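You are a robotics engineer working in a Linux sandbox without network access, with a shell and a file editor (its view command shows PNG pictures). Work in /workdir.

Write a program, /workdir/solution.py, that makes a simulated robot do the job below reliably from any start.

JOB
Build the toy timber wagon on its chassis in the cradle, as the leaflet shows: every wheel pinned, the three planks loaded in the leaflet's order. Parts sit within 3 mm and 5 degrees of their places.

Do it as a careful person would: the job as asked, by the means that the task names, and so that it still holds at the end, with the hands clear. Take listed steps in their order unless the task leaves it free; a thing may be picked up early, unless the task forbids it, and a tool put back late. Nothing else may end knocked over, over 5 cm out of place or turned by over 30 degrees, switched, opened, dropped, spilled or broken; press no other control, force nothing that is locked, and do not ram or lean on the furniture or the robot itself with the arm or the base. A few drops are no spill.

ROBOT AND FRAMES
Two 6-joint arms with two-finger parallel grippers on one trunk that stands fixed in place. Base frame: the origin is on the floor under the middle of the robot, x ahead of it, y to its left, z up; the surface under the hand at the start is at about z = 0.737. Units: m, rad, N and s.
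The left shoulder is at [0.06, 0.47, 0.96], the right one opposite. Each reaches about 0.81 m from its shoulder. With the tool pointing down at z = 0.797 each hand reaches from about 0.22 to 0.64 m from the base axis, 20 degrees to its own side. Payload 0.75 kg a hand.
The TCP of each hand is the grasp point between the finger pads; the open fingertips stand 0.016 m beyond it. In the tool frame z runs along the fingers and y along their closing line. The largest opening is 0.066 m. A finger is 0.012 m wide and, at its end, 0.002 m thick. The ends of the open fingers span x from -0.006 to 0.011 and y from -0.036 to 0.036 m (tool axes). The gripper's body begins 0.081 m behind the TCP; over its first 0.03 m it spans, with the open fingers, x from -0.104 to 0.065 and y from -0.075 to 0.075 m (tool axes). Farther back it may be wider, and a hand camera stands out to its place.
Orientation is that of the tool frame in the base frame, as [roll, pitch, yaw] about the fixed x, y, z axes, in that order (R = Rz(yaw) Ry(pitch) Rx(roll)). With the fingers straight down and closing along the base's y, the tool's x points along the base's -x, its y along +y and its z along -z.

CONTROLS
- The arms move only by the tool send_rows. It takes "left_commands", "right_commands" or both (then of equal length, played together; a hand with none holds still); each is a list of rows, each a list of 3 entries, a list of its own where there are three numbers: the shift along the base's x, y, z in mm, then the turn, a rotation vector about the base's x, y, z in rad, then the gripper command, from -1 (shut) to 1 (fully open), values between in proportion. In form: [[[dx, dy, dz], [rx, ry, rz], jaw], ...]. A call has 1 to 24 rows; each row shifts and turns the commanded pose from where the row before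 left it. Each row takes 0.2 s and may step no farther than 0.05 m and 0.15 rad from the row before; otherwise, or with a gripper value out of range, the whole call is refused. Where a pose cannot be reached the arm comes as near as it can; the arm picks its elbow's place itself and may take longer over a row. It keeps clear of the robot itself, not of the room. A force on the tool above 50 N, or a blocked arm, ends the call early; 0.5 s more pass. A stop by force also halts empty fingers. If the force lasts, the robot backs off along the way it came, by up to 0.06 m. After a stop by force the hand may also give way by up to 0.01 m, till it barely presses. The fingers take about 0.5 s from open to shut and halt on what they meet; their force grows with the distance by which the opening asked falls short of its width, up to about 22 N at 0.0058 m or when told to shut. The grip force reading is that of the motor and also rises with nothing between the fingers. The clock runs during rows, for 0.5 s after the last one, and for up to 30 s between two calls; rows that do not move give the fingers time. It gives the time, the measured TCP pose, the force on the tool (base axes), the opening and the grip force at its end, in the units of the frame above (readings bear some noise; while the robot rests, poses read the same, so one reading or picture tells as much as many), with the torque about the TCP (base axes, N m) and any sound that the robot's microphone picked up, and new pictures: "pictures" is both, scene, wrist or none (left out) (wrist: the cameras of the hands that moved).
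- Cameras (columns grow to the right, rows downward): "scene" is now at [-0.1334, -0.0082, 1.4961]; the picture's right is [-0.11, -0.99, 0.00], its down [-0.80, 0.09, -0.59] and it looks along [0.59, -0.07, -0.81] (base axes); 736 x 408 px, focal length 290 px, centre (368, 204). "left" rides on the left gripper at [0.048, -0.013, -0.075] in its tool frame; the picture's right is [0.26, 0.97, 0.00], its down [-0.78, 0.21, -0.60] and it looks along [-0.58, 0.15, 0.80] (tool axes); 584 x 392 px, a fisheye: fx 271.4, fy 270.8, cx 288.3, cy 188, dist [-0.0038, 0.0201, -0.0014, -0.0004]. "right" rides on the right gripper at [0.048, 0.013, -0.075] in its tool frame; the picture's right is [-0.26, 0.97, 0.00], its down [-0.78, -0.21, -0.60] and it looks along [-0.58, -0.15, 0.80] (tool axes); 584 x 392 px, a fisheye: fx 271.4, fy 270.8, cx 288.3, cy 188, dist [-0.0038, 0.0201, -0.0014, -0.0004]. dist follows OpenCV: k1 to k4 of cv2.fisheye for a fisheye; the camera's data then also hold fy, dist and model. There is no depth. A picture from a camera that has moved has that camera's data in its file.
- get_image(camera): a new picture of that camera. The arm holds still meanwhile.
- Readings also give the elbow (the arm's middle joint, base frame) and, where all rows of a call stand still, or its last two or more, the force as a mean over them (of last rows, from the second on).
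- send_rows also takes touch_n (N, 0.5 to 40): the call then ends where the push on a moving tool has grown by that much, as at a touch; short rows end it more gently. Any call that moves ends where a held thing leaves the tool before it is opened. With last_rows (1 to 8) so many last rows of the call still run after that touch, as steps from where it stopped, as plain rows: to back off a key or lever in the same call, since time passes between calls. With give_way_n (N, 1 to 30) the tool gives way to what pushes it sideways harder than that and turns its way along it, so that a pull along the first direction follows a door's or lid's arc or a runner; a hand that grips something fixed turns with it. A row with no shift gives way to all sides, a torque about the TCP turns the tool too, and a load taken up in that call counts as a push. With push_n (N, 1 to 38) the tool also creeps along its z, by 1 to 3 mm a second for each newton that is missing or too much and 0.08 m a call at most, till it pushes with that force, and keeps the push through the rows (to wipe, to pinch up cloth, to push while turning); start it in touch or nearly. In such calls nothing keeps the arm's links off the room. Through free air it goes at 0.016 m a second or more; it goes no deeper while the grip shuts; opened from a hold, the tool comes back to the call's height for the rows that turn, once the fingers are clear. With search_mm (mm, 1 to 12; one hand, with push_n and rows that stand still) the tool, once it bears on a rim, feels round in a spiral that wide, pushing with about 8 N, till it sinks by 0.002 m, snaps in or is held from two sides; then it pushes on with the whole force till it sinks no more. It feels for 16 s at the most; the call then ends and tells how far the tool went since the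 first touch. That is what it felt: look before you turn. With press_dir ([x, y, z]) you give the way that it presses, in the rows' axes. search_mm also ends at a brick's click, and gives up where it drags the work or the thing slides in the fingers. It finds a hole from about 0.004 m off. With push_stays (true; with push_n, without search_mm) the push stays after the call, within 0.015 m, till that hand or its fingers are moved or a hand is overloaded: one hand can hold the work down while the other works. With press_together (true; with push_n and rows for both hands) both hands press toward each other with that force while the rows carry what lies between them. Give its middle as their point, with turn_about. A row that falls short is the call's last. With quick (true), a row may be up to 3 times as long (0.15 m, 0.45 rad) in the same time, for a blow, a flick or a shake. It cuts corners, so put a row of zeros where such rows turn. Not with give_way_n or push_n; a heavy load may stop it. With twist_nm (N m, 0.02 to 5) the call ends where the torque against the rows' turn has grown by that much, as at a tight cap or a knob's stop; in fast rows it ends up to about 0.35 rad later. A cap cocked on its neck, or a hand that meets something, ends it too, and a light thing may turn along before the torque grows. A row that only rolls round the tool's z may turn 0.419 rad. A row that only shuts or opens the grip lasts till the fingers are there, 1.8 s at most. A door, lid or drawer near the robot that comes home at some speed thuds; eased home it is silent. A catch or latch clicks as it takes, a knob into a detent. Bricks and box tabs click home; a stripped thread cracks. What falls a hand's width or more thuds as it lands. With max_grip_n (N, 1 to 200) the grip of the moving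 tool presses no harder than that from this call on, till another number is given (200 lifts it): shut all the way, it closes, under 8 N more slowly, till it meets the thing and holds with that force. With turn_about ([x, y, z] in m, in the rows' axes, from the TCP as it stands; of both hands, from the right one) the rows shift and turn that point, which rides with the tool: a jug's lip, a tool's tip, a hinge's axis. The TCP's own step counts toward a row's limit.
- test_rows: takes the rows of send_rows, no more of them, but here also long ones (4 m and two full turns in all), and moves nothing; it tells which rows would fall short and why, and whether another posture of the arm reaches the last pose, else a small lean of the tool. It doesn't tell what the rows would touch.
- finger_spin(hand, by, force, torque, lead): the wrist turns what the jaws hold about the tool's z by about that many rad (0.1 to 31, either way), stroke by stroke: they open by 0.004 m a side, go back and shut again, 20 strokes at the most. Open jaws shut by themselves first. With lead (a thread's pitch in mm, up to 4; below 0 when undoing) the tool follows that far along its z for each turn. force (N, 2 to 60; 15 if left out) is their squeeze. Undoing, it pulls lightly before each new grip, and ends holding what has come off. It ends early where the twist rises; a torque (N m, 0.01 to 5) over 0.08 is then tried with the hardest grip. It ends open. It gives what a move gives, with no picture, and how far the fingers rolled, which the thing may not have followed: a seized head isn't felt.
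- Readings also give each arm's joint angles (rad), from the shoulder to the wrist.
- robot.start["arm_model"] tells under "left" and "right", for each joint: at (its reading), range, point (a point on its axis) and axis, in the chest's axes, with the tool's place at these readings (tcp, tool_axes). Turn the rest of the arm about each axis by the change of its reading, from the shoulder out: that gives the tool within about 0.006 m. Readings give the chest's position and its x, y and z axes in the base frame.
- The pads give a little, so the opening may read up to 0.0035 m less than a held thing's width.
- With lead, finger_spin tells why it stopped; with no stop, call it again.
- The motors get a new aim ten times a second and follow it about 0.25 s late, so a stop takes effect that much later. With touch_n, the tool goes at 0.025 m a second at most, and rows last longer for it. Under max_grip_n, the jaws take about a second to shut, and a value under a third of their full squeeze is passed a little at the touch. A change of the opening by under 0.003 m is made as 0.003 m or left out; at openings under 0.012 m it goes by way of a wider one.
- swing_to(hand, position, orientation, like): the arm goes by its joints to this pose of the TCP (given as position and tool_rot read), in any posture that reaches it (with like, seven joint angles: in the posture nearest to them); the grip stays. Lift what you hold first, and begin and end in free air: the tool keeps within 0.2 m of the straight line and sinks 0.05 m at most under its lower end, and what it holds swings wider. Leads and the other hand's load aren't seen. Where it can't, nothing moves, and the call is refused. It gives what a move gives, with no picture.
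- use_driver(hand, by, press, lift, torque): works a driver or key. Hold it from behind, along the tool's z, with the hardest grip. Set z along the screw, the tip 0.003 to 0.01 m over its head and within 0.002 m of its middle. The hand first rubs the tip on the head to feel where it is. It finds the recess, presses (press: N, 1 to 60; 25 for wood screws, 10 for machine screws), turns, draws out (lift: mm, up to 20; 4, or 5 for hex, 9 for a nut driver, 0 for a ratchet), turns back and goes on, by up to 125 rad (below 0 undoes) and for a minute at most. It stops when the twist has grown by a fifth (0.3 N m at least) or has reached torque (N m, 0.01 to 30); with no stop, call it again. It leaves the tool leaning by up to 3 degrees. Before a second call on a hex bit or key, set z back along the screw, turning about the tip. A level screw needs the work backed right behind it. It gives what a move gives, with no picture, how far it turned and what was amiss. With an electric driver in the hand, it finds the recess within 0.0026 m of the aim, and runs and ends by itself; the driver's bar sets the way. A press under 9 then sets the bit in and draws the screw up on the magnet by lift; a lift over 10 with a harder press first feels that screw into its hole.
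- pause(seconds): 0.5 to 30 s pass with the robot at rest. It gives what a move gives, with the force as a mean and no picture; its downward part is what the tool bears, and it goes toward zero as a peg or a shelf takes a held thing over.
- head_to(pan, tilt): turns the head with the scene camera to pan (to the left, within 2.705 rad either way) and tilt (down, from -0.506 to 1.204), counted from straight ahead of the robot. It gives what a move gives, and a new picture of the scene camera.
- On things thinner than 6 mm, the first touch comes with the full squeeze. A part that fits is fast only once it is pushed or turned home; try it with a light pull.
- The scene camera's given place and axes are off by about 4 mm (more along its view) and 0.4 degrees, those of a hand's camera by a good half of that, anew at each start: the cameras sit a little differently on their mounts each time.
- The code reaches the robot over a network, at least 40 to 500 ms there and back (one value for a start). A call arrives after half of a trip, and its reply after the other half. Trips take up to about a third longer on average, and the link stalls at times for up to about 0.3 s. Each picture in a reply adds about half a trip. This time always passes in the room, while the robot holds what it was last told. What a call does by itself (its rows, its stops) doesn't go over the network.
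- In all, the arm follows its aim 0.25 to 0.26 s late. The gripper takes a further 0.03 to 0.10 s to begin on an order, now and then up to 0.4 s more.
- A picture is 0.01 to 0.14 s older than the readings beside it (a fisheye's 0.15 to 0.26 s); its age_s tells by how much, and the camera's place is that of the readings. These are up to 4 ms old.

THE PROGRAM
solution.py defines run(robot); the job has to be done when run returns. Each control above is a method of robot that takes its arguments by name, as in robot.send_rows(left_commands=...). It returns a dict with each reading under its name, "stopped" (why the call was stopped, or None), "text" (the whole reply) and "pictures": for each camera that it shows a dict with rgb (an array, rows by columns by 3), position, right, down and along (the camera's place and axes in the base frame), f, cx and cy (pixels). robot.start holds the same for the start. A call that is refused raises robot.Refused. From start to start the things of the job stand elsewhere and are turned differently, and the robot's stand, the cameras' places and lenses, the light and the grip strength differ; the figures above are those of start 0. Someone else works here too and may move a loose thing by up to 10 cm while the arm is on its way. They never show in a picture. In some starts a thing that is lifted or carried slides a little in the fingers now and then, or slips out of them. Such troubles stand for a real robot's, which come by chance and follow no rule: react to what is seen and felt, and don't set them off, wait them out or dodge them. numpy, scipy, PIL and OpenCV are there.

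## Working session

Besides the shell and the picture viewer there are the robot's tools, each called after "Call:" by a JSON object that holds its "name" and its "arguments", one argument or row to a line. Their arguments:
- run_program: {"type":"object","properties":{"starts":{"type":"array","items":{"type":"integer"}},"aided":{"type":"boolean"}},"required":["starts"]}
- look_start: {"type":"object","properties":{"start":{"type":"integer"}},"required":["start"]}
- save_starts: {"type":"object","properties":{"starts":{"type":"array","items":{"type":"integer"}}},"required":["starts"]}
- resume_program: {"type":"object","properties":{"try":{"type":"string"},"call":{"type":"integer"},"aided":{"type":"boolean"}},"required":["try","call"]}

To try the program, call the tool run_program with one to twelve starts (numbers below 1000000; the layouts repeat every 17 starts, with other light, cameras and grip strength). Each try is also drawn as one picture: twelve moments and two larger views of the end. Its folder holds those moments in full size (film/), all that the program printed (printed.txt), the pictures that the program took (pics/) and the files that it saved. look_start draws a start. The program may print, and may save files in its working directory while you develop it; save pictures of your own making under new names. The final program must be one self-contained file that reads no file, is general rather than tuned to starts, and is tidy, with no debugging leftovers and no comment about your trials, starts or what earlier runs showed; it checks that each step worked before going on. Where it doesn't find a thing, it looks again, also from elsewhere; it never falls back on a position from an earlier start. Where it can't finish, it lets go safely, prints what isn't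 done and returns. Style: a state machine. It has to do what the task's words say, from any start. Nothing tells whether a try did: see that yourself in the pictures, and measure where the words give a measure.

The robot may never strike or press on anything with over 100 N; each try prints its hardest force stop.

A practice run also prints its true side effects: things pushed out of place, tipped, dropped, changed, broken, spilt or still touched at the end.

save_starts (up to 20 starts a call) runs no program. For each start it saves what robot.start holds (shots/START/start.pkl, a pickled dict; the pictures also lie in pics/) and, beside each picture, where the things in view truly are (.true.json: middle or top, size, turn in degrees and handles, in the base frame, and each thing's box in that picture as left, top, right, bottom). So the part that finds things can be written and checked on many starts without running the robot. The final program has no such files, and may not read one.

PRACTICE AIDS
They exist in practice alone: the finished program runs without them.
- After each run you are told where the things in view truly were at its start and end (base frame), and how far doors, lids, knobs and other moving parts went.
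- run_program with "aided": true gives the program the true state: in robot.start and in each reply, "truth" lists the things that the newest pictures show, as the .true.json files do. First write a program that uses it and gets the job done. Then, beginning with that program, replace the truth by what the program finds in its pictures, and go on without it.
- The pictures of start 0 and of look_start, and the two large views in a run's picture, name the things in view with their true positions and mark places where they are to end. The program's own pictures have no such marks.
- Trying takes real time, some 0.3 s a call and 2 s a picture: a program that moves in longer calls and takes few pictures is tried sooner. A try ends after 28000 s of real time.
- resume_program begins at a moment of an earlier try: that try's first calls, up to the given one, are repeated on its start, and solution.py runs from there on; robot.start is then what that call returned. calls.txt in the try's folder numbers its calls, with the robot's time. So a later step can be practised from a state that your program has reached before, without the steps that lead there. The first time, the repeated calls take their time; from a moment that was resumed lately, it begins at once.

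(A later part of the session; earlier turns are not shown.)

```bash
cd /workdir && cat src/30_vision.py
```

```text
# ---------------------------------------------------------------- fitting models to pictures

class View:
    """A picture, its lens and the pose of its camera in the work frame."""

    def __init__(self, picture):
        self.rgb = np.asarray(picture["rgb"], np.float32)
        self.focal = np.array([picture["f"], picture.get("fy", picture["f"])])
        self.middle = np.array([picture["cx"], picture["cy"]]) - 0.5
        self.dist = picture["dist"] if picture.get("model") == "fisheye" else None
        axes = np.array([picture["right"], picture["down"], picture["along"]]).T
        self.told = pose(np.array(picture["position"]) * 1000, Rotation.from_matrix(axes).as_matrix())
        self.pose = self.told
        self.riders = []
        r, g, b = np.moveaxis(np.log(self.rgb + 14), 2, 0)
        self.tint = np.dstack([0.3 * r + 0.5 * g + 0.2 * b, r - g, b - g])
        self.blurs = {}

    @property
    def hand(self):
        """The bodies that ride with the camera, in the work frame."""
        return [body.moved(self.pose @ body.pose) for body in self.riders]

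    def soft(self, sigma):
        if sigma not in self.blurs:
            self.blurs[sigma] = cv2.GaussianBlur(self.tint, (0, 0), sigma)
        return self.blurs[sigma]

    def bend(self, t):
        k, s = self.dist, t * t
        return 1 + s * (k[0] + s * (k[1] + s * (k[2] + s * k[3])))

    def pixels(self, points):
        P = (points - self.pose[:3, 3]) @ self.pose[:3, :3]
        if self.dist is None:
            return self.middle + self.focal * P[..., :2] / np.maximum(P[..., 2:], 1e-3)
        r = norm(P[..., :2]) + 1e-9
        t = np.minimum(np.arctan2(r, P[..., 2]), 1.7)
        return self.middle + self.focal * P[..., :2] * (t * self.bend(t) / r)[..., None]

    def rays(self, pixels):
        xy = (pixels - self.middle) / self.focal
        r = norm(xy)[..., None] + 1e-9
        t = np.arctan(r) if self.dist is None else r / self.bend(r / self.bend(r / self.bend(r)))
        return np.concatenate([xy / r * np.sin(t), np.cos(t)], -1) @ self.pose[:3, :3].T

    def on_level(self, pixels, z):
        rays = self.rays(pixels)
        return self.pose[:3, 3] + rays * ((z - self.pose[2, 3]) / np.minimum(rays[..., 2], -1e-3))[..., None]

    def shows(self, pixels, margin=4):
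        size = np.array(self.rgb.shape[1::-1])
        inside = ((pixels > margin) & (pixels < size - 1 - margin)).all(-1)
        return inside if self.dist is None else inside & (norm(pixels - self.middle) < LENS_CIRCLE - margin)


def sample(image, pixels):
    grid = np.asarray(pixels, np.float32)
    if not grid.size:
        return np.zeros(grid.shape[:-1] + image.shape[2:], image.dtype)
    if grid.ndim == 2:
        return sample(image, grid[None])[0]
    return cv2.remap(image, grid, None, cv2.INTER_LINEAR, borderMode=cv2.BORDER_REPLICATE)


def cast(eye, rays, bodies):
    """What each ray meets first: its distance, paint, surface normal and the number of the body."""
    depth, normal = np.full(len(rays), np.inf), np.zeros((len(rays), 3))
    paint, owner = np.full(len(rays), PAINT["room"]), np.full(len(rays), -1)
    for number, body in enumerate(bodies):
        start, local = apply(inv(body.pose), eye), rays @ body.pose[:3, :3]
        for solid in body.solids:
            to = solid.centre - start
            graze = to @ to - solid.radius ** 2
            near = np.flatnonzero(local @ to > (np.sqrt(graze) if graze > 0 else -np.inf))
            if len(near):
                t, n = solid.hit(start, local[near])
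                first = t < depth[near]
                i = near[first]
                depth[i], normal[i] = t[first], n[first] @ body.pose[:3, :3].T
                paint[i], owner[i] = PAINT[solid.paint], number
    return depth, paint, normal, owner


class Edges:
    """Points on the edges of some bodies that a view should show, with the step in colour at each."""

    def __init__(self, view, bodies, others, spacing=4.0):
        eye, self.view = view.pose[:3, 3], view
        points, tangents, source = [], [], []
        for number, body in enumerate(bodies):
            start = apply(inv(body.pose), eye)
            for piece, solid in enumerate(body.solids):
                step = spacing * max(norm(solid.centre - start), solid.radius) / view.focal[0]
                P, D = map(np.concatenate, zip(*solid.outline(start, step)))
                points.append(apply(body.pose, P))
                tangents.append(D @ body.pose[:3, :3].T)
                source.append(np.tile((number, piece), (len(P), 1)))
        P, D, source = map(np.concatenate, (points, tangents, source))
        keep = view.shows(view.pixels(P))
        P, D, source = P[keep], D[keep], source[keep]
        uv, far = view.pixels(P), norm(P - eye)
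        across = unit(view.pixels(P + 0.05 * D) - uv)[:, ::-1] * (1, -1)
        rays = view.rays((uv + np.array([-0.6, 0.6, -2.5, 2.5])[:, None, None] * across).reshape(-1, 2))
        found = cast(eye, np.vstack([rays, unit(P - eye)]), list(bodies) + list(others) + view.hand)
        depth, paint, normal, owner = (a.reshape(5, len(P), *a.shape[1:]) for a in found)
        crease = paint[0] == paint[1]
        step = TINTS[paint[1]] - TINTS[paint[0]]
        step[:, 0] += 0.5 * (np.maximum(normal[1, :, 2], 0) - np.maximum(normal[0, :, 2], 0))
        mine = ((owner[:2] >= 0) & (owner[:2] < len(bodies))).any(0)
        keep = mine & (depth[4] > far - 1.5) & (paint[:4] != PAINT["robot"]).all(0)
        keep &= ~crease | ((abs(step[:, 0]) > 0.2) & ((normal[0] * normal[1]).sum(1) < 0.5))
        keep &= (paint[:2] != PAINT["room"]).all(0) & ((paint[0] == paint[2]) | (paint[1] == paint[3]))
        step *= TINT_WEIGHT
        trust = np.clip(norm(step) / 0.35, 0.3, 1) * np.where(crease, 0.7, 1)
        self.points, self.across, self.source, self.trust = P[keep], across[keep], source[keep], trust[keep]
        self.probe = (unit(step) * TINT_WEIGHT / np.clip(norm(step), 0.2, 0.7)[:, None])[keep]

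    def slopes(self, frame):
        """How the points move in the picture under a small twist of the frame that carries them."""
        uv = self.view.pixels(self.points)
        axes, arm = frame[:3, :3].T, self.points - frame[:3, 3]
        moves = [(a, 1e-2) for a in axes] + [(np.cross(a, arm), 1e-4) for a in axes]
        return uv, np.stack([(self.view.pixels(self.points + m * e) - uv) / e for m, e in moves], -1)

    def agreement(self, uv, width, pick=slice(None)):
        """How well the expected steps show at these sets of pixels, from 0 to 1."""
        image, reach = self.view.soft(max(0.5 * width, 0.7)), width * self.across[pick]
        step = ((sample(image, uv + reach) - sample(image, uv - reach)) * self.probe[pick]).sum(-1)
        return np.clip(step, -0.3, 0.8) @ self.trust[pick] / (0.8 * self.trust[pick].sum())

    def match(self, uv, reach):
        """The distance across each edge to the step in the picture that fits it, and a weight for it."""
        t = np.arange(-reach - 2, reach + 2.01, 0.5)
        line = uv[:, None] + t[:, None] * self.across[:, None]
        beside = self.across[:, None, ::-1] * (1, -1)
        rgb, tint = (sum(sample(im, line + k * beside) for k in (-1, 0, 1)) / 3
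                     for im in (self.view.rgb, self.view.tint))
        slope = norm(rgb[:, 4:] + rgb[:, 3:-1] - rgb[:, 1:-3] - rgb[:, :-4])
        fit = ((tint[:, 6:] - tint[:, :-6]) * self.probe[:, None]).sum(-1)
        before, here, after, t = slope[:, :-2], slope[:, 1:-1], slope[:, 2:], t[3:-3]
        sharp = 0.25 * np.clip((here - 20) / 40, 0, 1) * (fit > -0.03)
        merit = np.clip(fit + sharp, 0, 0.9) * (here >= before) * (here > after) * (here > 9)
        i, j = np.arange(len(uv)), (merit * np.exp(-0.7 * (t / reach) ** 2)).argmax(1)
        bow = np.minimum(before[i, j] - 2 * here[i, j] + after[i, j], -1e-6)
        offset = t[j] + np.clip(0.25 * (before[i, j] - after[i, j]) / bow, -0.25, 0.25)
        return offset, self.trust * np.clip((merit[i, j] - 0.08) / 0.2, 0, 1)


class Fit:
    """Moves a group of bodies rigidly until their edges lie on those in the views.

    The spread says how far the group may be off (mm and degrees) along and about the axes of the frame.
    The result is the motion, the share of the edges that were found, and the covariance of the twist.
    """

    def __init__(self, views, bodies, others, frame, spread, spacing=4.0):
        self.views, self.bodies, self.others, self.frame, self.spacing = views, bodies, others, frame, spacing
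        self.spread = np.asarray(spread, float) * (1, 1, 1, DEG, DEG, DEG)
        self.twist, self.found, self.count, self.cov = np.zeros(6), 0.0, 0, np.diag(self.spread ** 2)
        self.score, self.rms = 0.0, np.inf

    @property
    def motion(self):
        return self.frame @ from_twist(self.twist) @ inv(self.frame)

    def edges(self, spacing):
        motion = self.motion
        sets = [Edges(v, [b.moved(motion @ b.pose) for b in self.bodies], self.others, spacing) for v in self.views]
        pivot = pose(apply(self.frame, self.twist[:3]), self.frame[:3, :3])
        return [(e, *e.slopes(pivot)) for e in sets if len(e.points) > 5]

    def advance(self, d):
        self.twist = np.r_[self.twist[:3] + d[:3], rotvec(rot(d[3:]) @ rot(self.twist[3:]))]

    def search(self, tries=500):
        """Finds the rough place by drawing twists, ever closer around the best ones."""
        sets, mean, cov = self.edges(1.5 * self.spacing), np.zeros(6), np.diag(self.spread ** 2)
        if not sets:
            return self
        picks = [RNG.permutation(len(uv))[:260] for _, uv, _ in sets]
        for _ in range(10):
            blur = np.sqrt(np.median(np.einsum("nij,jk,nik->n", sets[0][2], cov, sets[0][2])))
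            width = min((1.5, 2.5, 4.0, 7.0), key=lambda w: abs(np.log(w / (0.45 * blur + 0.1))))
            d = RNG.multivariate_normal(mean, cov, tries)
            d[0] = mean
            score = np.mean([e.agreement(uv[i] + np.moveaxis(J[i] @ d.T, 2, 0), width, i)
                             for (e, uv, J), i in zip(sets, picks)], 0)
            best = d[np.argsort(0.004 * (((d + self.twist) / self.spread) ** 2).sum(1) - score)[:tries // 25]]
            mean = best[:len(best) // 2].mean(0)
            cov = 0.85 * (best - mean).T @ (best - mean) / len(best) + 0.15 * cov
            if blur < 2:
                break
        self.advance(mean)
        return self

    def refine(self, reaches=(5, 2.5)):
        """Least squares on the distances between the model's edges and the picture's."""
        for reach in reaches:
            sets, d = self.edges(self.spacing), np.zeros(6)
            if not sets:
                self.found = self.count = 0
                return self
            A = np.vstack([np.einsum("ni,nij->nj", e.across, J) for e, _, J in sets])
            for band in (reach, 0.6 * reach):
                offset, weight = map(np.concatenate, zip(*[e.match(uv + J @ d, reach) for e, uv, J in sets]))
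                offset += A @ d
                for _ in range(5):
                    w = weight / (1 + ((offset - A @ d) / (0.6 * band)) ** 2) ** 2
                    H = (A.T * w) @ A + np.diag(self.spread ** -2)
                    d = np.linalg.solve(H, (A.T * w) @ offset - self.twist / self.spread ** 2)
            good = (abs(offset - A @ d) < 1.2) * weight
            self.count, self.found = good.sum(), good.sum() / sum(e.trust.sum() for e, _, _ in sets)
            self.rms = np.sqrt(good @ (offset - A @ d) ** 2 / (good.sum() + 1e-9))
            self.score = np.mean([e.agreement(uv + J @ d, 1.5) for e, uv, J in sets])
            self.cov = np.linalg.inv(H)
            self.advance(d)
        return self
```

```bash
cd /workdir && cat src/40_kin.py src/45_site.py src/50_arm.py
```

```text
# ---------------------------------------------------------------- the arms' kinematics

JOINTS = [0, 1, 3, 4, 5, 6]


def spin(axis, a):
    """Rotations about the y (1) or z (2) axis by an array of angles."""
    i, j = (axis + 1) % 3, (axis + 2) % 3
    R = np.zeros(np.shape(a) + (3, 3))
    R[..., axis, axis] = 1
    R[..., i, i] = R[..., j, j] = np.cos(a)
    R[..., j, i], R[..., i, j] = np.sin(a), -np.sin(a)
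    return R


class Chain:
    """Waist, shoulder, elbow and a ball wrist. With all angles zero the arm points straight up."""
    AXES = (2, 1, 1, 2, 1, 2)

    def __init__(self, model, chest):
        T, points, axes = pose(np.array(chest) * 1000), [], []
        for j in JOINTS:
            point, axis = np.array(model["point"][j]) * 1000, unit(np.array(model["axis"][j]))
            points.append(apply(T, point))
            axes.append(T[:3, :3] @ axis)
            T = T @ about(point, rot(-axis * model["at"][j]))
        self.signs = np.array([np.sign(axis[i]) for axis, i in zip(axes, self.AXES)])
        self.low, self.high = np.sort(np.array(model["range"])[JOINTS] * self.signs[:, None]).T
        self.shoulder, self.upper = points[1], (points[2] - points[1]) * (1, 0, 1)
        self.fore = norm(points[4] - points[2])
        self.hand = norm(apply(T, np.array(model["tcp"]) * 1000) - points[4])

    def links(self, q):
        """The rotation after each joint, and the places of the elbow, the wrist and the TCP."""
        R = list(itertools.accumulate((spin(axis, q[..., j]) for j, axis in enumerate(self.AXES)), np.matmul))
        elbow = self.shoulder + R[1] @ self.upper
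        wrist = elbow + R[2][..., 2] * self.fore
        return R, elbow, wrist, wrist + R[5][..., 2] * self.hand

    def forward(self, q):
        R, _, _, tcp = self.links(q)
        T = np.zeros(q.shape[:-1] + (4, 4))
        T[..., :3, :3], T[..., :3, 3], T[..., 3, 3] = R[5], tcp, 1
        return T

    def jacobian(self, q, link=2):
        """How the joints move the elbow (0), the wrist (1) or the TCP (2)."""
        R, *points = self.links(q)
        axes = np.array([r[:, i] for r, i in zip(R, self.AXES)]) * (np.arange(6) < (2, 3, 6)[link])[:, None]
        pivots = np.array([self.shoulder] * 2 + [points[0]] + [points[1]] * 3)
        return np.vstack([np.cross(axes, points[link] - pivots).T, axes.T])

    def inverse(self, T):
        """Joint angles for tool poses, elbow up and wrist bent forward, and the reach left to spare."""
        to = T[..., :3, 3] - T[..., :3, 2] * self.hand - self.shoulder
        upper, far = norm(self.upper), norm(to)
        crank = np.arctan2(self.upper[0], self.upper[2])
        bend = np.arccos(np.clip((far ** 2 - upper ** 2 - self.fore ** 2) / (2 * upper * self.fore), -1, 1))
        lean = np.arccos(to[..., 2] / far) - np.arctan2(self.fore * np.sin(bend), upper + self.fore * np.cos(bend))
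        waist = np.arctan2(to[..., 1], to[..., 0])
        W = np.swapaxes(spin(2, waist) @ spin(1, lean + bend), -1, -2) @ T[..., :3, :3]
        q = np.stack([waist, lean - crank, bend + crank, np.arctan2(W[..., 1, 2], W[..., 0, 2]),
                      np.arccos(np.clip(W[..., 2, 2], -1, 1)), np.arctan2(W[..., 2, 1], -W[..., 2, 0])], -1)
        return q, upper + self.fore - far

    def spare(self, q):
        bend = np.maximum(q[..., 2] - np.arctan2(self.upper[0], self.upper[2]), 0)
        return (norm(self.upper) + self.fore) * (1 - np.cos(bend / 2))

    def read(self, reply, side):
        """The joint angles of a reply, sharpened by the TCP's position, which is given more finely."""
        q = np.array(reply[side + "_joint angles"])[JOINTS] * self.signs
        T = self.forward(q)
        R = Rotation.from_euler("xyz", reply[side + "_tool_rot"]).as_matrix()
        miss = np.r_[np.array(reply[side + "_position"]) * 1000 - T[:3, 3], rotvec(R @ T[:3, :3].T)]
        weight = np.array([1e-2, 1e-2, 1e-2, 1, 1, 1])
        J = self.jacobian(q) * weight[:, None]
        return q + np.linalg.solve(J.T @ J + np.eye(6), J.T @ (miss * weight))


# ---------------------------------------------------------------- what is known of the workplace

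class Setback(Exception):
    """A step did not work out."""


class Site:
    """The jig's place in the base frame, and everything on and around it in the work frame."""

    def __init__(self, frame, scale):
        self.set_up(frame, scale)

    def set_up(self, frame, scale):
        self.frame, self.first_frame, self.scale = frame, frame, scale
        self.jig, self.chassis = Body("jig", jig_solids(scale), pose()), Body("chassis", chassis_solids(scale), pose())
        self.seats, self.parts = kit(scale)

    def room(self):
        base = inv(self.frame)
        return [Body("room", room_solids(), base @ self.first_frame), Body("stand", stand_solids(), base)]

    def known(self, *but):
        return [b for b in [self.jig, self.chassis] + self.parts if b.pose is not None and b not in but]

    def scene(self, *but):
        return self.known(*but) + self.room()

    def wagon(self):
        return [self.chassis] + [seat.part for seat in self.seats if seat.part]

    def loose(self, kind=None):
        return [part for part in self.parts if part.pose is not None and not part.seat and kind in (None, part.kind)]

    def lost(self, kind=None):
        return [part for part in self.parts if part.pose is None and kind in (None, part.kind)]

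    def empty(self, kind=None):
        return [seat for seat in self.seats if not seat.part and kind in (None, seat.kind)]

    def home(self, seat):
        return self.chassis.pose @ seat.place

    def offset(self, seat, place):
        """How far the nose of a part at some place is beside a seat's axis, and how far it still has to go."""
        kind, home = seat.kind, self.home(seat)
        noses = np.array([(k * 0.5 * kind.half[0] * (not kind.round), 0, -kind.half[2]) for k in (1, -1)])
        moves = apply(inv(home) @ kind.aligned(place, home), noses) - noses
        return norm(moves[:, :2]).max(), moves[:, 2].mean()

    def entered(self, seat, place):
        aside, height = self.offset(seat, place)
        return aside < 2.5 and -4 < height < seat.depth - seat.chamfer - 1.2


class Relief:
    """A height map of the workplace, which tells how near points come to the bodies in it."""
    CORNER, SPAN = np.array([-520, -660]), np.array([860, 1320])

    def __init__(self, bodies, cell=1, radii=(0, 1, 2, 3, 5, 8, 12, 17)):
        self.cell, self.size = cell, self.SPAN // cell
        height = np.full(self.size, -100, np.float32)
        for body in bodies:
            for solid in body.solids:
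                eye = apply(body.pose, solid.centre) + 1e5 * Z
                start = apply(inv(body.pose), eye)
                rim = self.cells(apply(body.pose, np.vstack([points for points, _ in solid.outline(start, 3)])))
                (i0, j0), (i1, j1) = rim.min(0), rim.max(0) + 1
                grid = np.moveaxis(np.mgrid[i0:i1, j0:j1, 0:1], 0, -1).reshape(-1, 3) * cell + (*self.CORNER, 0)
                rays = unit(grid - eye)
                top = eye[2] + rays[:, 2] * solid.hit(start, rays @ body.pose[:3, :3])[0]
                height[i0:i1, j0:j1] = np.maximum(height[i0:i1, j0:j1], top.reshape(i1 - i0, -1))
        layers = [height]
        for more in np.diff((0,) + radii) // cell:
            layers.append(cv2.dilate(layers[-1], cv2.getStructuringElement(cv2.MORPH_ELLIPSE, (2 * more + 1,) * 2)))
        self.layers, self.beside = np.dstack(layers[1:]), np.float32(np.add(radii, (0,) + radii[:-1]) / 2)

    def cells(self, points):
        return np.clip(np.rint((points[..., :2] - self.CORNER) / self.cell).astype(int), 0, self.size - 1)

    def above(self, points):
        """How high the points lie over everything within each of the radii."""
        cells = self.cells(points)
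        return points[..., 2:].astype(np.float32) - self.layers[cells[..., 0], cells[..., 1]]

    def clearance(self, points):
        return np.sqrt((np.maximum(self.above(points), 0) ** 2 + self.beside ** 2).min(-1))


# ---------------------------------------------------------------- moving an arm

@functools.cache
def hand_skin(side, gap):
    """Points all over the left (1) or right (-1) hand, in the tool frame."""
    return np.vstack([solid.skin((15, 25, 4)) for solid in finger_solids(gap)]
                     + [solid.skin((15, 15, 15)) for solid in palm_solids(gap) + housing_solids(-side)])


class Arm:
    """One arm: where its hand is in the work frame, what it holds, and how it is moved.

    The joints are soft: to move, each has to be led by its sag and by its friction.
    """
    GIVE = 1e-3 / np.array([80, 240, 220, 70, 115, 25])
    WEIGHTS = (3.7, 5.2, 3.1)
    FRICTION, LOAD_FRICTION = np.array([4.9, 2.8, 5.4, 1.9, 1.2, 2.9]) * 1e-3, np.array([0, 0.52, 0.16, 0, 0.2, 0])

    def __init__(self, robot, side, site):
        self.robot, self.side, self.site, self.sign = robot, side, site, 1 if side == "left" else -1
        self.chain = Chain(robot.start["arm_model"][side], robot.start["chest position"])
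        self.offsets, self.fix, self.trim = np.zeros(6), np.zeros(6), np.zeros(3)
        self.jaw, self.held, self.in_hand, self.other = WIDEST, None, None, None
        self.parked = np.array([0.15 * self.sign, -0.25, 1.85, 0, 1.45, 0])
        self.note(robot.start)
        self.command = self.chain.forward(self.q)
        self.mount = inv(self.command) @ View(robot.start["pictures"][side]).told

    def note(self, reply):
        self.reply, self.q = reply, self.chain.read(reply, self.side)
        self.gap = reply[self.side + "_finger_gap"] * 1000
        force = reply.get(self.side + "_mean force") or reply[self.side + "_ft_force"]
        self.force = np.array(force) @ self.site.frame[:3, :3]

    @property
    def tool(self):
        return self.tool_at(self.q)

    @property
    def load(self):
        """The pose of the part in the hand."""
        return self.tool @ self.in_hand

    def tool_at(self, q):
        T = inv(self.site.frame) @ self.chain.forward(q + self.offsets)
        T[..., :3, 3], T[..., :3, :3] = T[..., :3, 3] + self.fix[:3], rot(self.fix[3:]) @ T[..., :3, :3]
        return T

    def seen_at(self, tool):
        """Takes note of where the tool was seen to be. More than the arm can be off means that the board has slid."""
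        def error():
            self.fix = np.zeros(6)
            return np.r_[(tool - self.tool)[:3, 3], rotvec(tool[:3, :3] @ self.tool[:3, :3].T)]

        limit = np.array([2, 2, np.inf, np.inf, np.inf, 0.7 * DEG])
        slide = error() - np.clip(error(), -limit, limit)
        self.site.frame = self.site.frame @ inv(pose(slide[:3]) @ about(self.tool[:3, 3], rot(slide[3:])))
        self.fix = error()

    def joints_for(self, tool):
        """The joint readings at which the tool has these poses, and the reach left to spare."""
        T = tool.copy()
        T[..., :3, 3], T[..., :3, :3] = T[..., :3, 3] - self.fix[:3], rot(-self.fix[3:]) @ T[..., :3, :3]
        q, spare = self.chain.inverse(self.site.frame @ T)
        q = q - self.offsets
        return q, np.minimum(spare, self.chain.spare(q))

    def strain(self, tool):
        """How awkward these tool poses are for the arm; endless where it cannot work in them."""
        q, spare = self.joints_for(tool)
        wrist = self.chain.links(q)[2] - self.chain.shoulder
        room = np.minimum(q - self.chain.low, self.chain.high - q)
        return (2 * ramp(spare, 75, 10) + ramp(q[..., 4], 0.65, 0.28) + ramp(q[..., 4], 1.5, 1.95)
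                + ramp(room[..., [3, 5]].min(-1), 0.7, 0.25) + ramp(room[..., 1], 0.15, 0.03)
                + ramp(norm(wrist[..., :2]), 230, 150) + 0.02 * (q[..., 3] ** 2 + q[..., 5] ** 2))

    def burden(self, q):
        """The sag of each joint under the arm's weight, and the lead that overcomes its friction."""
        sag = self.GIVE * sum(weight * self.chain.jacobian(q, link)[2] for link, weight in enumerate(self.WEIGHTS))
        return sag, self.FRICTION + self.LOAD_FRICTION * abs(sag)

    def rows(self, path, push=ORIGIN):
        """Rows that lead the joints along a path, in the end pressing with a force (N, in the work frame)."""
        sag, friction = self.burden(self.q)
        slack = np.clip((self.chain.inverse(pose(-self.trim) @ self.command)[0] - self.q - sag) / friction, -1, 1)
        commands = []
        for last, q in zip([self.q, *path], path):
            (sag, friction), slack = self.burden(q), np.clip(slack + (q - last) / 0.0015, -1, 1)
            commands.append(q + sag + slack * friction)
        strain = self.GIVE * (self.chain.jacobian(path[-1])[:3].T @ self.site.frame[:3, :3] @ push)
        commands += [commands[-1] + strain * share for share in np.linspace(0, 1, int(norm(push) / 3 + 1.9))[1:]]
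        rows = []
        for goal in pose(self.trim) @ self.chain.forward(np.array(commands)):
            twist = rotvec(goal[:3, :3] @ self.command[:3, :3].T)
            count = int(max(norm((goal - self.command)[:3, 3]) / 49, norm(twist) / 0.147)) + 1
            for left in range(count, 0, -1):
                shift, step = np.round((goal - self.command)[:3, 3] / left, 1), np.round(twist / count, 4)
                self.command = pose(self.command[:3, 3] + shift, rot(step) @ self.command[:3, :3])
                rows.append([shift.tolist(), step.tolist(), self.jaw / WIDEST * 2 - 1])
        return rows

    def still(self, count):
        return [[[0, 0, 0], [0, 0, 0], self.jaw / WIDEST * 2 - 1]] * count

    def follow(self, path, free=True, push=ORIGIN):
        """Moves along a joint path. What a free move falls short by is partly made up for in the next."""
        play({self: self.rows(path, push) + self.still(1)})
        if free:
            miss = (self.chain.forward(path[-1]) - self.chain.forward(self.q))[:3, 3]
            self.trim = np.clip(0.9 * self.trim + 0.35 * miss, -5, 5)

    def straight(self, goals, pace):
        """A joint path that takes the tool straight from goal to goal, by some mm a row."""
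        poses, here = [], self.tool
        for goal in goals:
            n = int(max(norm(goal[:3, 3] - here[:3, 3]), 150 * norm(rotvec(inv(here) @ goal))) / pace) + 1
            poses += [blend(here, goal, (i + 1) / n) for i in range(n)]
            here = goal
        path, spare = self.joints_for(np.array(poses))
        if spare.min() < 1 or abs(np.diff(np.vstack([self.q, path]), axis=0)).max() > 0.6:
            raise Setback(f"the {self.side} arm cannot go straight there")
        return path

    def move(self, *goals, pace=8, free=True, push=ORIGIN):
        self.follow(self.straight(goals, pace), free, push)

    def reach(self, goal, tolerance, free=True):
        """Moves to a pose, and again while it misses by more than the tolerance along the tool's axes."""
        for _ in range(3):
            self.move(goal, pace=5, free=free)
            if (abs((inv(self.tool) @ goal)[:3, 3]) < tolerance).all():
                break

    def raised(self, q, lift):
        """Joints that put the TCP higher by the arm alone, so that it never runs out of reach."""
        for _ in range(int(lift / 10) + 1):
            J = self.chain.jacobian(q)[:3, :3]
            q = q + np.r_[np.linalg.solve(J.T @ J + 100 * np.eye(3), J[2] * lift / (int(lift / 10) + 1)), ORIGIN]
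        return q

    def travel(self, goal, alone=True):
        """Goes to a tool pose by the joints, over everything that is in the way. The other arm makes room first."""
        if alone:
            self.other.rest()
        self.fix = np.zeros(6)
        target, points = self.joints_for(goal)[0], hand_skin(self.sign, round(max(self.gap, self.jaw)))
        if self.held:
            points = np.vstack([points, apply(self.in_hand, self.held.kind.hull)])
        relief = Relief(self.site.scene(), 4, (16,))
        steps = norm((target - self.q) * (17, 15, 11, 8, 9, 8)) * (1.3 if self.held else 1)
        way = self.q + np.outer(ease(int(steps) + 3), target - self.q)
        for lift in range(0, 240, 15):
            path = np.array([self.raised(q, lift) for q in way])
            if relief.above(apply(self.tool_at(path), points)).min() > 10:
                break
        heights = np.linspace(0, lift, lift // 25 + 2)[:-1] if lift else []
        self.follow([self.raised(self.q, h) for h in heights[1:]] + list(path)
                    + [self.raised(target, h) for h in heights[::-1]])

    def grip(self, opening):
        self.jaw = float(np.clip(opening, 0, WIDEST))
        play({self: self.still(4)})

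    def rest(self):
        """Takes the arm out of the way."""
        if abs(self.q - self.parked).max() > 0.15:
            self.travel(self.tool_at(self.parked), alone=False)

    def swing_aside(self):
        """The first move, which also makes the commanded pose known."""
        goal = self.chain.forward(self.parked)
        try:
            self.note(self.robot.swing_to(hand=self.side, position=(goal[:3, 3] / 1000).tolist(),
                                          orientation=Rotation.from_matrix(goal[:3, :3]).as_euler("xyz").tolist(),
                                          like=np.insert(self.parked * self.chain.signs, 2, 0).tolist()))
            self.command = goal
        except self.robot.Refused:
            self.rest()

    def picture(self):
        view = View(self.robot.get_image(camera=self.side)["pictures"][self.side])
        view.pose = self.tool @ self.mount
        view.riders = [Body("hand", finger_solids(self.gap, grow=0.3) + palm_solids(self.gap), inv(self.mount))]
        if self.held:
            view.riders.append(self.held.moved(inv(self.mount) @ self.in_hand))
        return view


def ease(count):
    return (1 - np.cos(np.linspace(0, np.pi, count))) / 2


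def play(rows, **options):
    """Sends rows to one arm or to both."""
    count = max(map(len, rows.values()))
    rows = {arm: own + arm.still(count - len(own)) for arm, own in rows.items()}
    for part in np.array_split(np.arange(count), -(-count // 24)):
        commands = {arm.side + "_commands": [own[i] for i in part] for arm, own in rows.items()}
        reply = next(iter(rows)).robot.send_rows(**commands, **options)
        for arm in rows:
            arm.note(reply)
            if reply["stopped"]:
                arm.command = arm.chain.forward(arm.q)
        if reply["stopped"]:
            raise Setback(reply["stopped"])
```

```bash
cd /workdir && cat src/60_survey.py src/65_find.py src/67_look.py
```

```text
# ---------------------------------------------------------------- finding the jig and calibrating the arms

BOARD_LEVEL, USUAL_SCALE = 749, 0.965


def rough_site(view):
    """The jig as the scene camera shows it, or None. The blue chassis gives the first guess."""
    base_pose, tint = view.told, view.soft(1.5)
    view.pose = base_pose
    ground = view.on_level(np.moveaxis(np.indices(tint.shape[:2])[::-1], 0, -1), BOARD_LEVEL + 55)
    near = (abs(ground[..., 0] - 520) < 330) & (abs(ground[..., 1]) < 450)
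    blue = tint[..., 2] - tint[..., 1]
    count, _, stats, centres = cv2.connectedComponentsWithStats(np.uint8(near & (blue > 0.5 * (blue * near).max())))
    best = None
    for blob in 1 + np.argsort(-stats[1:, cv2.CC_STAT_AREA])[:2]:
        view.pose = base_pose
        middle = view.on_level(centres[blob], BOARD_LEVEL + 55)
        for yaw in range(-24, 25, 8):
            site = Site(pose(middle) @ turn(Z, yaw) @ pose((-18, 0, -55)), USUAL_SCALE)
            view.pose = inv(site.frame) @ base_pose
            for spread in ((12, 8, 15, 0.2, 0.2, 5), (6, 3, 10, 0.2, 0.2, 1)):
                fit = Fit([view], site.known(), site.room(), pose(), spread, 3).search().refine((3, 2))
                view.pose = inv(fit.motion) @ view.pose
            if fit.found > 0.45 and (best is None or fit.score > best[0]):
                best = fit.score, base_pose @ inv(view.pose)
        if best:
            eye, frame = base_pose[:3, 3], best[1]
            stretch = (BOARD_LEVEL - eye[2]) / (frame[2, 3] - eye[2])
            return Site(level(eye + (frame[:3, 3] - eye) * stretch, heading(frame)), USUAL_SCALE * stretch)
    return None


def heading(T):
    return np.arctan2(T[1, 0], T[0, 0])


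def level(point, yaw):
    return pose(point, rot(yaw * Z))


def locate(site, view, pivot, spreads, *but):
    """Corrects the pose of a view by the known things in it."""
    for shift, tilt in spreads:
        fit = Fit([view], site.known(*but), site.room() + [b for b in but if b.pose is not None], pivot,
                  [shift] * 3 + [tilt] * 3).search().refine()
        view.pose = inv(fit.motion) @ view.pose
    return fit


def viewpoint(arm, target, distance, tilt=0, lean=0, roll=0):
    """The cost and the pose of a hand whose camera has the target between the open fingertips."""
    way, scene = target - apply(inv(arm.site.frame), arm.chain.shoulder), arm.site.scene()
    eye, ahead = arm.mount[:3, 3], unit(FINGERTIP - arm.mount[:3, 3])
    changes = np.array(list(itertools.product(range(-40, 80, 5), (1, 0.5, 0), (0, 45, 100))))
    poses = np.array([level(target, np.arctan2(way[1], way[0])) @ turn(Y, 180 - tilt - more) @ turn(X, lean * share)
                      @ turn(Z, roll * share) @ pose(-eye - ahead * (distance + back)) for more, share, back in changes])
    room = Relief(scene, 4, (16,)).above(apply(poses, hand_skin(arm.sign, WIDEST))).min((1, 2))
    cost = arm.strain(poses) + (changes[:, 0] / 40) ** 2 + 1 - changes[:, 1] + changes[:, 2] / 50 + ramp(room, 35, 10)
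    return cost.min(), poses[cost.argmin()]


def measure_mount(arm, views):
    """Where the camera sits on the hand, from the outline of the fingers."""
    wide = (-3000, 3000)
    backdrop = palm_solids(arm.gap) + box("board", wide, wide, (200, 210)) + box("board", (-300, -290), wide, wide)
    fingers, copies = Body("fingers", finger_solids(arm.gap, "finger"), pose()), [copy.copy(view) for view in views]
    for view in copies:
        view.pose, view.riders = arm.mount, []
    fit = Fit(copies, [fingers], [Body("backdrop", backdrop, pose())], arm.mount, (2, 2, 2, 0.25, 0.25, 0.25), 2)
    return inv(fit.motion) @ arm.mount if fit.search().refine((4, 2, 2)).found > 0.3 else arm.mount


def calibrate(site, arms, sightings, rough):
    """The jig's pose and scale and the joints' offsets that best explain where the hand cameras were seen."""
    def misses(x):
        out = [(x - guess) / spread]
        for arm, q, camera in sightings:
            seen = level(x[:3], x[3]) @ pose(camera[:3, 3] * x[4], camera[:3, :3]) @ inv(arm.mount)
            told = arm.chain.forward(q + x[5:].reshape(2, 6)[arms.index(arm)])
            out.append(to_twist(inv(told) @ seen) / np.repeat([1.3, 0.3 * DEG], 3))
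        return np.concatenate(out)

    guess = np.r_[rough[:3, 3], heading(rough), USUAL_SCALE, np.zeros(12)]
    spread = np.r_[20, 20, 20, 2 * DEG, 0.04, np.tile((0.7, 1, 1.5, 2.5, 2.5, 2.5), 2) * DEG]
    result = least_squares(misses, guess, x_scale=spread, loss="soft_l1", f_scale=2)
    site.set_up(level(result.x[:3], result.x[3]), result.x[4])
    for arm, offsets in zip(arms, result.x[5:].reshape(2, 6)):
        arm.offsets = offsets


def survey(site, arms):
    """Tours the jig with both hand cameras, calibrates on the way, and gives the views."""
    stops = (((-20, 130), 380, -10, 0, 0), ((-120, 50), 290, 5, 20, 30), ((70, 170), 290, 0, -20, -35),
             ((50, 360), 300, -20, 10, 20), ((-110, 330), 300, -25, -15, -25), ((-60, 220), 240, 15, 25, -10))
    sightings, views, rough = [], [], site.frame
    for arm in arms:
        for (x, y), distance, tilt, lean, roll in stops:
            cost, goal = viewpoint(arm, x * X + y * arm.sign * Y, distance, tilt, lean * arm.sign, roll * arm.sign)
            if cost == np.inf:
                continue
            arm.travel(goal)
            view = arm.picture()
            guess = view.pose
            for first in ((7, 3), (12, 5), (20, 7)):
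                view.pose = guess
                fit = locate(site, view, arm.tool, (first, (4, 1.5)))
                if fit.found > 0.5 and fit.count > 60:
                    sightings.append((arm, arm.q, pose(view.pose[:3, 3] / site.scale, view.pose[:3, :3])))
                    views.append(view)
                    calibrate(site, arms, sightings, rough)
                    break
        own = [view for view, sighting in zip(views, sightings) if sighting[0] is arm]
        if len(own) < 3:
            raise Setback(f"the {arm.side} hand's camera did not find the jig")
        arm.mount = measure_mount(arm, own)
    calibrate(site, arms, sightings, rough)
    for view, (_, _, camera) in zip(views, sightings):
        view.pose = pose(camera[:3, 3] * site.scale, camera[:3, :3])
    return views


# ---------------------------------------------------------------- finding loose parts

class Stain:
    """Where a view shows the paint of a kind of part in front of the known things."""

    def __init__(self, view, bodies, kind):
        rows, columns = view.tint.shape[:2]
        pixels = np.moveaxis(np.mgrid[0:rows:2, 0:columns:2][::-1], 0, -1) + 0.5
        depth, paint, _, _ = cast(view.pose[:3, 3], view.rays(pixels.reshape(-1, 2)), bodies + view.hand)
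        paint[~view.shows(pixels).ravel()] = PAINT["robot"]
        self.depth, paint = (a.reshape(pixels.shape[:2]).repeat(2, 0).repeat(2, 1)
                             for a in (np.float32(np.minimum(depth, 1e4)), np.uint8(paint)))
        self.view, tint = view, view.soft(0.7)
        seen = {p: np.median(tint[paint == p], 0) for p in np.flatnonzero(np.bincount(paint.ravel()) > 150)}
        lit = TINTS + seen.get(PAINT["board"], TINTS[PAINT["board"]]) - TINTS[PAINT["board"]]
        behind = np.array([seen.get(p, own) for p, own in enumerate(lit)])
        contrast = self.weighed(lit[PAINT[kind.paint]] - behind)
        telling = (norm(contrast) > 0.15) & np.isin(list(PAINT), ("board", "fixture", "bench", "blue"))
        around = [near(paint, np.ones((5, 5))) for near in (cv2.erode, cv2.dilate)] + [paint]
        self.telling = np.float32(telling[around].all(0))
        share = np.min([self.share(self.weighed(tint - behind[p]), contrast[p]) for p in around], 0) * self.telling
        width = int(3.5 * np.median(kind.half) * view.focal[0] / np.percentile(self.depth[paint > PAINT["finger"]], 5))
        self.like = np.clip(3 * cv2.morphologyEx(np.float32(share), cv2.MORPH_TOPHAT, np.ones((width, width))) - 0.6, 0, 1)

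    @staticmethod
    def weighed(change):
        """A change of tint, with less weight on darkening, which a shadow may cause."""
        return np.concatenate([change[..., :1] * np.where(change[..., :1] > 0, 0.7, 0.25), change[..., 1:]], -1)

    @staticmethod
    def share(change, contrast):
        toward = np.maximum((change * unit(contrast)).sum(-1), 0)
        return toward / np.clip(norm(contrast), 0.2, 0.5) * np.clip(5 * toward / (norm(change) + 1e-6) - 1.7, 0, 1)

    def blobs(self, kind):
        """The middles of the stains that are large enough, a little in front of their backdrop."""
        mask = cv2.morphologyEx(np.uint8(self.like > 0.5), cv2.MORPH_OPEN, np.ones((3, 3)))
        scale = self.depth / self.view.focal[0] * (self.depth < 480)
        thick = cv2.distanceTransform(mask, cv2.DIST_L2, 3) * scale
        count, labels = cv2.connectedComponents(mask)
        areas = np.bincount(labels.ravel(), scale.ravel() ** 2)
        for label in 1 + np.flatnonzero(areas[1:] > 0.3 * np.prod(np.sort(kind.half)[1:])):
            row, column = np.unravel_index((thick * (labels == label)).argmax(), mask.shape)
            if thick[row, column] > 0.4 * kind.half.min():
                ray = self.view.rays(np.array([column, row]))
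                yield self.view.pose[:3, 3] + ray * (self.depth[row, column] - 1.5 * kind.half.min())

    def covers(self, points):
        """For each point, whether it shows in a stain (1), beside the stains (-1) or not at all (0)."""
        pixels = self.view.pixels(points)
        shown = self.view.shows(pixels) & (sample(self.depth, pixels) > norm(points - self.view.pose[:3, 3]) - 3)
        return (2 * sample(self.like, pixels) - 1) * sample(self.telling, pixels) * shown


def settle(site, views, kind, place, spread, *but):
    """Fits a part to the views, starting from a pose, with a spread in the work frame's axes."""
    fit = Fit(views, [Part(kind, place)], site.scene(*but), pose(place[:3, 3]), spread, 2.5).search(250).refine((3, 2))
    return fit.motion @ place, fit


class Finder:
    """Looks for parts of one kind that are not accounted for."""

    def __init__(self, site, kind, views):
        self.site, self.kind = site, kind
        self.stains = [Stain(view, site.scene(), kind) for view in views]
        self.ground = Relief([site.jig] + site.room(), 1, (0,))
        self.core = kind.hull[np.linspace(0, len(kind.hull) - 1, 48).astype(int)] * (1 - 1 / kind.half)

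    def vote(self, spot):
        """How well the views agree that something of the kind's thickness is near a spot, and where."""
        half = self.kind.half.min()
        centres = spot + RNG.normal(0, 0.6 * half, (30, 3))
        covers = np.array([stain.covers(centres[:, None] + 0.5 * half * np.vstack([X, Y, Z, -X, -Y, -Z]))
                           / norm(spot - stain.view.pose[:3, 3]) ** 2 for stain in self.stains])
        votes = covers.sum((0, 2)) / (abs(covers).sum((0, 2)) + 3 / 250 ** 2)
        return votes.max(), centres[votes.argmax()]

    def spots(self):
        votes, spots = [self.vote(spot) for stain in self.stains for spot in stain.blobs(self.kind)], []
        for vote, spot in sorted(votes, key=first, reverse=True):
            if vote > 0.2 and all(norm(spot - other) > 0.5 * self.kind.half.max() for other in spots):
                spots.append(spot)
        return spots[:10]

    def guesses(self, stains, spot):
        """Poses near a spot that keep within the stains, lying in each of the usual ways or leaning freely."""
        seeds = [(turn(Z, yaw) @ rest)[:3, :3] for rest in self.kind.rests for yaw in (0, 90, 180, 270)]
        free = np.repeat(np.arange(len(seeds) + 12) >= len(seeds), 64)
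        poses = np.repeat([pose(R=R) for R in [*seeds, *Rotation.create_group("T").as_matrix()]], 64, 0)
        poses[:, :3, 3] = spot - np.einsum("nij,nj->ni", poses[:, :3, :3], RNG.choice(self.core, len(poses)) * 0.7)
        for step in 0.73 ** np.arange(9):
            jolt = RNG.normal(0, step, (len(poses), 6)) * (np.arange(len(poses)) % 64 > 0)[:, None]
            jolt[:, 3:5] *= free[:, None]
            poses[:, :3, :3] = Rotation.from_rotvec(0.45 * jolt[:, 3:]).as_matrix() @ poses[:, :3, :3]
            poses[:, :3, 3] += jolt[:, :3] * (2 + self.kind.half.max() / 10)
            gap = self.ground.above(apply(poses, self.core)).min((1, 2)) - 1
            poses[:, 2, 3] -= np.where(free, np.minimum(gap, 0), gap)
            covers = np.array([stain.covers(apply(poses, self.core)) for stain in stains])
            cover = covers.mean(2).sum(0) / (abs(covers).mean(2).sum(0).max() + 0.1)
            best = np.argsort((0.01 * free * np.maximum(gap, 0) - cover).reshape(-1, 64))[:, :4]
            best = np.tile(best + np.arange(0, len(poses), 64)[:, None], 16).ravel()
            poses, cover = poses[best], cover[best]
        return sorted(zip(cover[::64] - 0.08 * free[::64], poses[::64], free[::64]), key=first, reverse=True)

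    def identify(self, spot):
        """How surely a part lies at a spot, from 0 to 1, and its pose."""
        near = spot + RNG.normal(0, 0.2 * self.kind.half.max(), (40, 3)) * (1, 1, 0)
        stains = sorted(self.stains, key=lambda s: -abs(s.covers(near)).mean() / norm(spot - s.view.pose[:3, 3]))[:3]
        best, tried = (0.0, pose(spot)), []
        for cover, place, free in self.guesses(stains, spot):
            if cover > 0.25 and len(tried) < 6 and all(self.kind.apart(place, other) > 4 for other in tried):
                tried.append(place)
                spread = (2, 2, 2, 8, 8, 8) if free else (2.5, 2.5, 0.5, 0.1, 0.1, 8)
                place, fit = settle(self.site, [stain.view for stain in stains], self.kind, place, spread)
                sure = fit.found * fit.count / (fit.count + 8) * min(1, 0.7 + 0.5 * cover) - 0.05 * free
                best = max(best, (sure, place), key=first)
        return best

    def candidates(self):
        return sorted(map(self.identify, self.spots()), key=first, reverse=True)


# ---------------------------------------------------------------- looking with the hands

def look(arm, *but):
    """Takes a picture with the hand's camera and learns from it where the hand is."""
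    view = arm.picture()
    guess = view.pose
    for spreads in (((2.5, 0.7),), ((6, 2), (2.5, 0.7)), ((15, 2), (4, 1))):
        if locate(arm.site, view, arm.tool, spreads, *but).found > 0.55:
            break
        view.pose = guess
    arm.seen_at(view.pose @ inv(arm.mount))
    return view


def look_at(arms, target, distance, lean=0):
    """A view of a point from the hand that gets there best, as a list that is empty if neither does."""
    cost, goal, arm = min([(*viewpoint(arm, target, distance, lean=lean), arm) for arm in arms], key=first)
    if cost == np.inf:
        return []
    arm.jaw = WIDEST
    arm.travel(goal)
    return [look(arm)]


def track_wagon(site, views):
    """Measures how far the wagon has slid along its cradle."""
    wagon, spread = site.wagon(), (4, 0.01, 0.01, 0.01, 0.01, 0.01)
    own, rest = (Fit(views, group, site.scene(*group), pose(), spread).search(100).refine((3, 2))
                 for group in (wagon, site.known(*wagon)))
    if min(own.count, rest.count) > 50 and min(own.found, rest.found) > 0.55:
        for body in wagon:
            body.pose = pose((own.twist - rest.twist)[0] * X) @ body.pose


def confirm(site, views, part, shift, twist):
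    """Corrects the pose of a part by some views. Tells whether it showed in them."""
    tilt = 1 if min(abs(abs(part.pose[2, 2]) - (0, 1))) < 0.004 else 5
    spread = (shift, shift, 0.3 + 0.3 * tilt, tilt, tilt, twist)
    place, fit = settle(site, views, part.kind, part.pose, spread, part)
    if fit.found > 0.5:
        part.pose = place
    return fit.found > 0.5


def check_stands(site, views):
    """Tells the planks apart by their colour, and sees how the parts sit in the jig's stands."""
    def tint(part):
        points = apply(part.pose, part.kind.hull * (0.8, 0.5, 1))
        seen = [sample(view.tint, view.pixels(points))[view.shows(view.pixels(points))
                & (cast(view.pose[:3, 3], unit(points - view.pose[:3, 3]), view.hand)[3] < 0)] for view in views]
        return np.median(np.vstack(seen), 0)

    planks = [part for part in site.parts if "plank" in part.name]
    seen, paints = np.array([tint(part) for part in planks]), TINTS[[PAINT[part.kind.paint] for part in planks]]
    order = max(itertools.permutations(range(len(planks))), key=lambda order: (seen[list(order)] * paints).sum())
    for part, berth in zip(planks, order):
        part.pose = part.kind.berths[berth]
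    for part in site.loose():
        if not confirm(site, views, part, 2, 1.5):
            part.lose(part.pose)


def recheck(site, arms, parts):
    """Looks at loose parts again. One that is not where it was counts as lost."""
    while parts:
        target, *parts = parts
        views = look_at(arms, target.pose[:3, 3], 200)
        parts = [part for part in parts
                 if norm((part.pose - target.pose)[:3, 3]) > 150 or not confirm(site, views, part, 2, 4)]
        if views and not confirm(site, views, target, 5, 12):
            target.lose(target.pose)


class Search:
    """Looks for the lost parts. What seems to be one is looked at closely from two sides."""

    def __init__(self, site, arms):
        self.site, self.arms, self.examined = site, arms, []

    def examine(self, part, spot):
        self.examined.append((part.kind, spot))
        views = sum((look_at(self.arms, spot, 130 + part.kind.half.max(), lean) for lean in (-14, 14)), [])
        sure, place = Finder(self.site, part.kind, views).identify(spot) if views else (0, None)
        if sure > 0.65 and all(norm((place - other.pose)[:3, 3]) > 7 for other in self.site.known()):
            part.pose = place

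    def scan(self, views):
        for kind in dict.fromkeys(part.kind for part in self.site.lost()) if views else ():
            for sure, place in Finder(self.site, kind, views).candidates():
                new = all(norm(place[:3, 3] - spot) > 10 for other, spot in self.examined if other is kind)
                if self.site.lost(kind) and new and sure > 0.45:
                    self.examine(self.site.lost(kind)[0], place[:3, 3])

    def tour(self, part):
        """Goes over the whole workplace, outward from where the part was last seen and each time from another side."""
        stops = [x * X + y * Y for x in (-150, -10, 130) for y in range(-480, 481, 120)]
        lean, part.searches = (0, 20, -20)[part.searches % 3], part.searches + 1
        for stop in [part.last_seen * (1, 1, 0)] + sorted(stops, key=lambda stop: norm(stop - part.last_seen)):
            if part.pose is None:
                self.scan(look_at(self.arms, stop, 240, lean))
```

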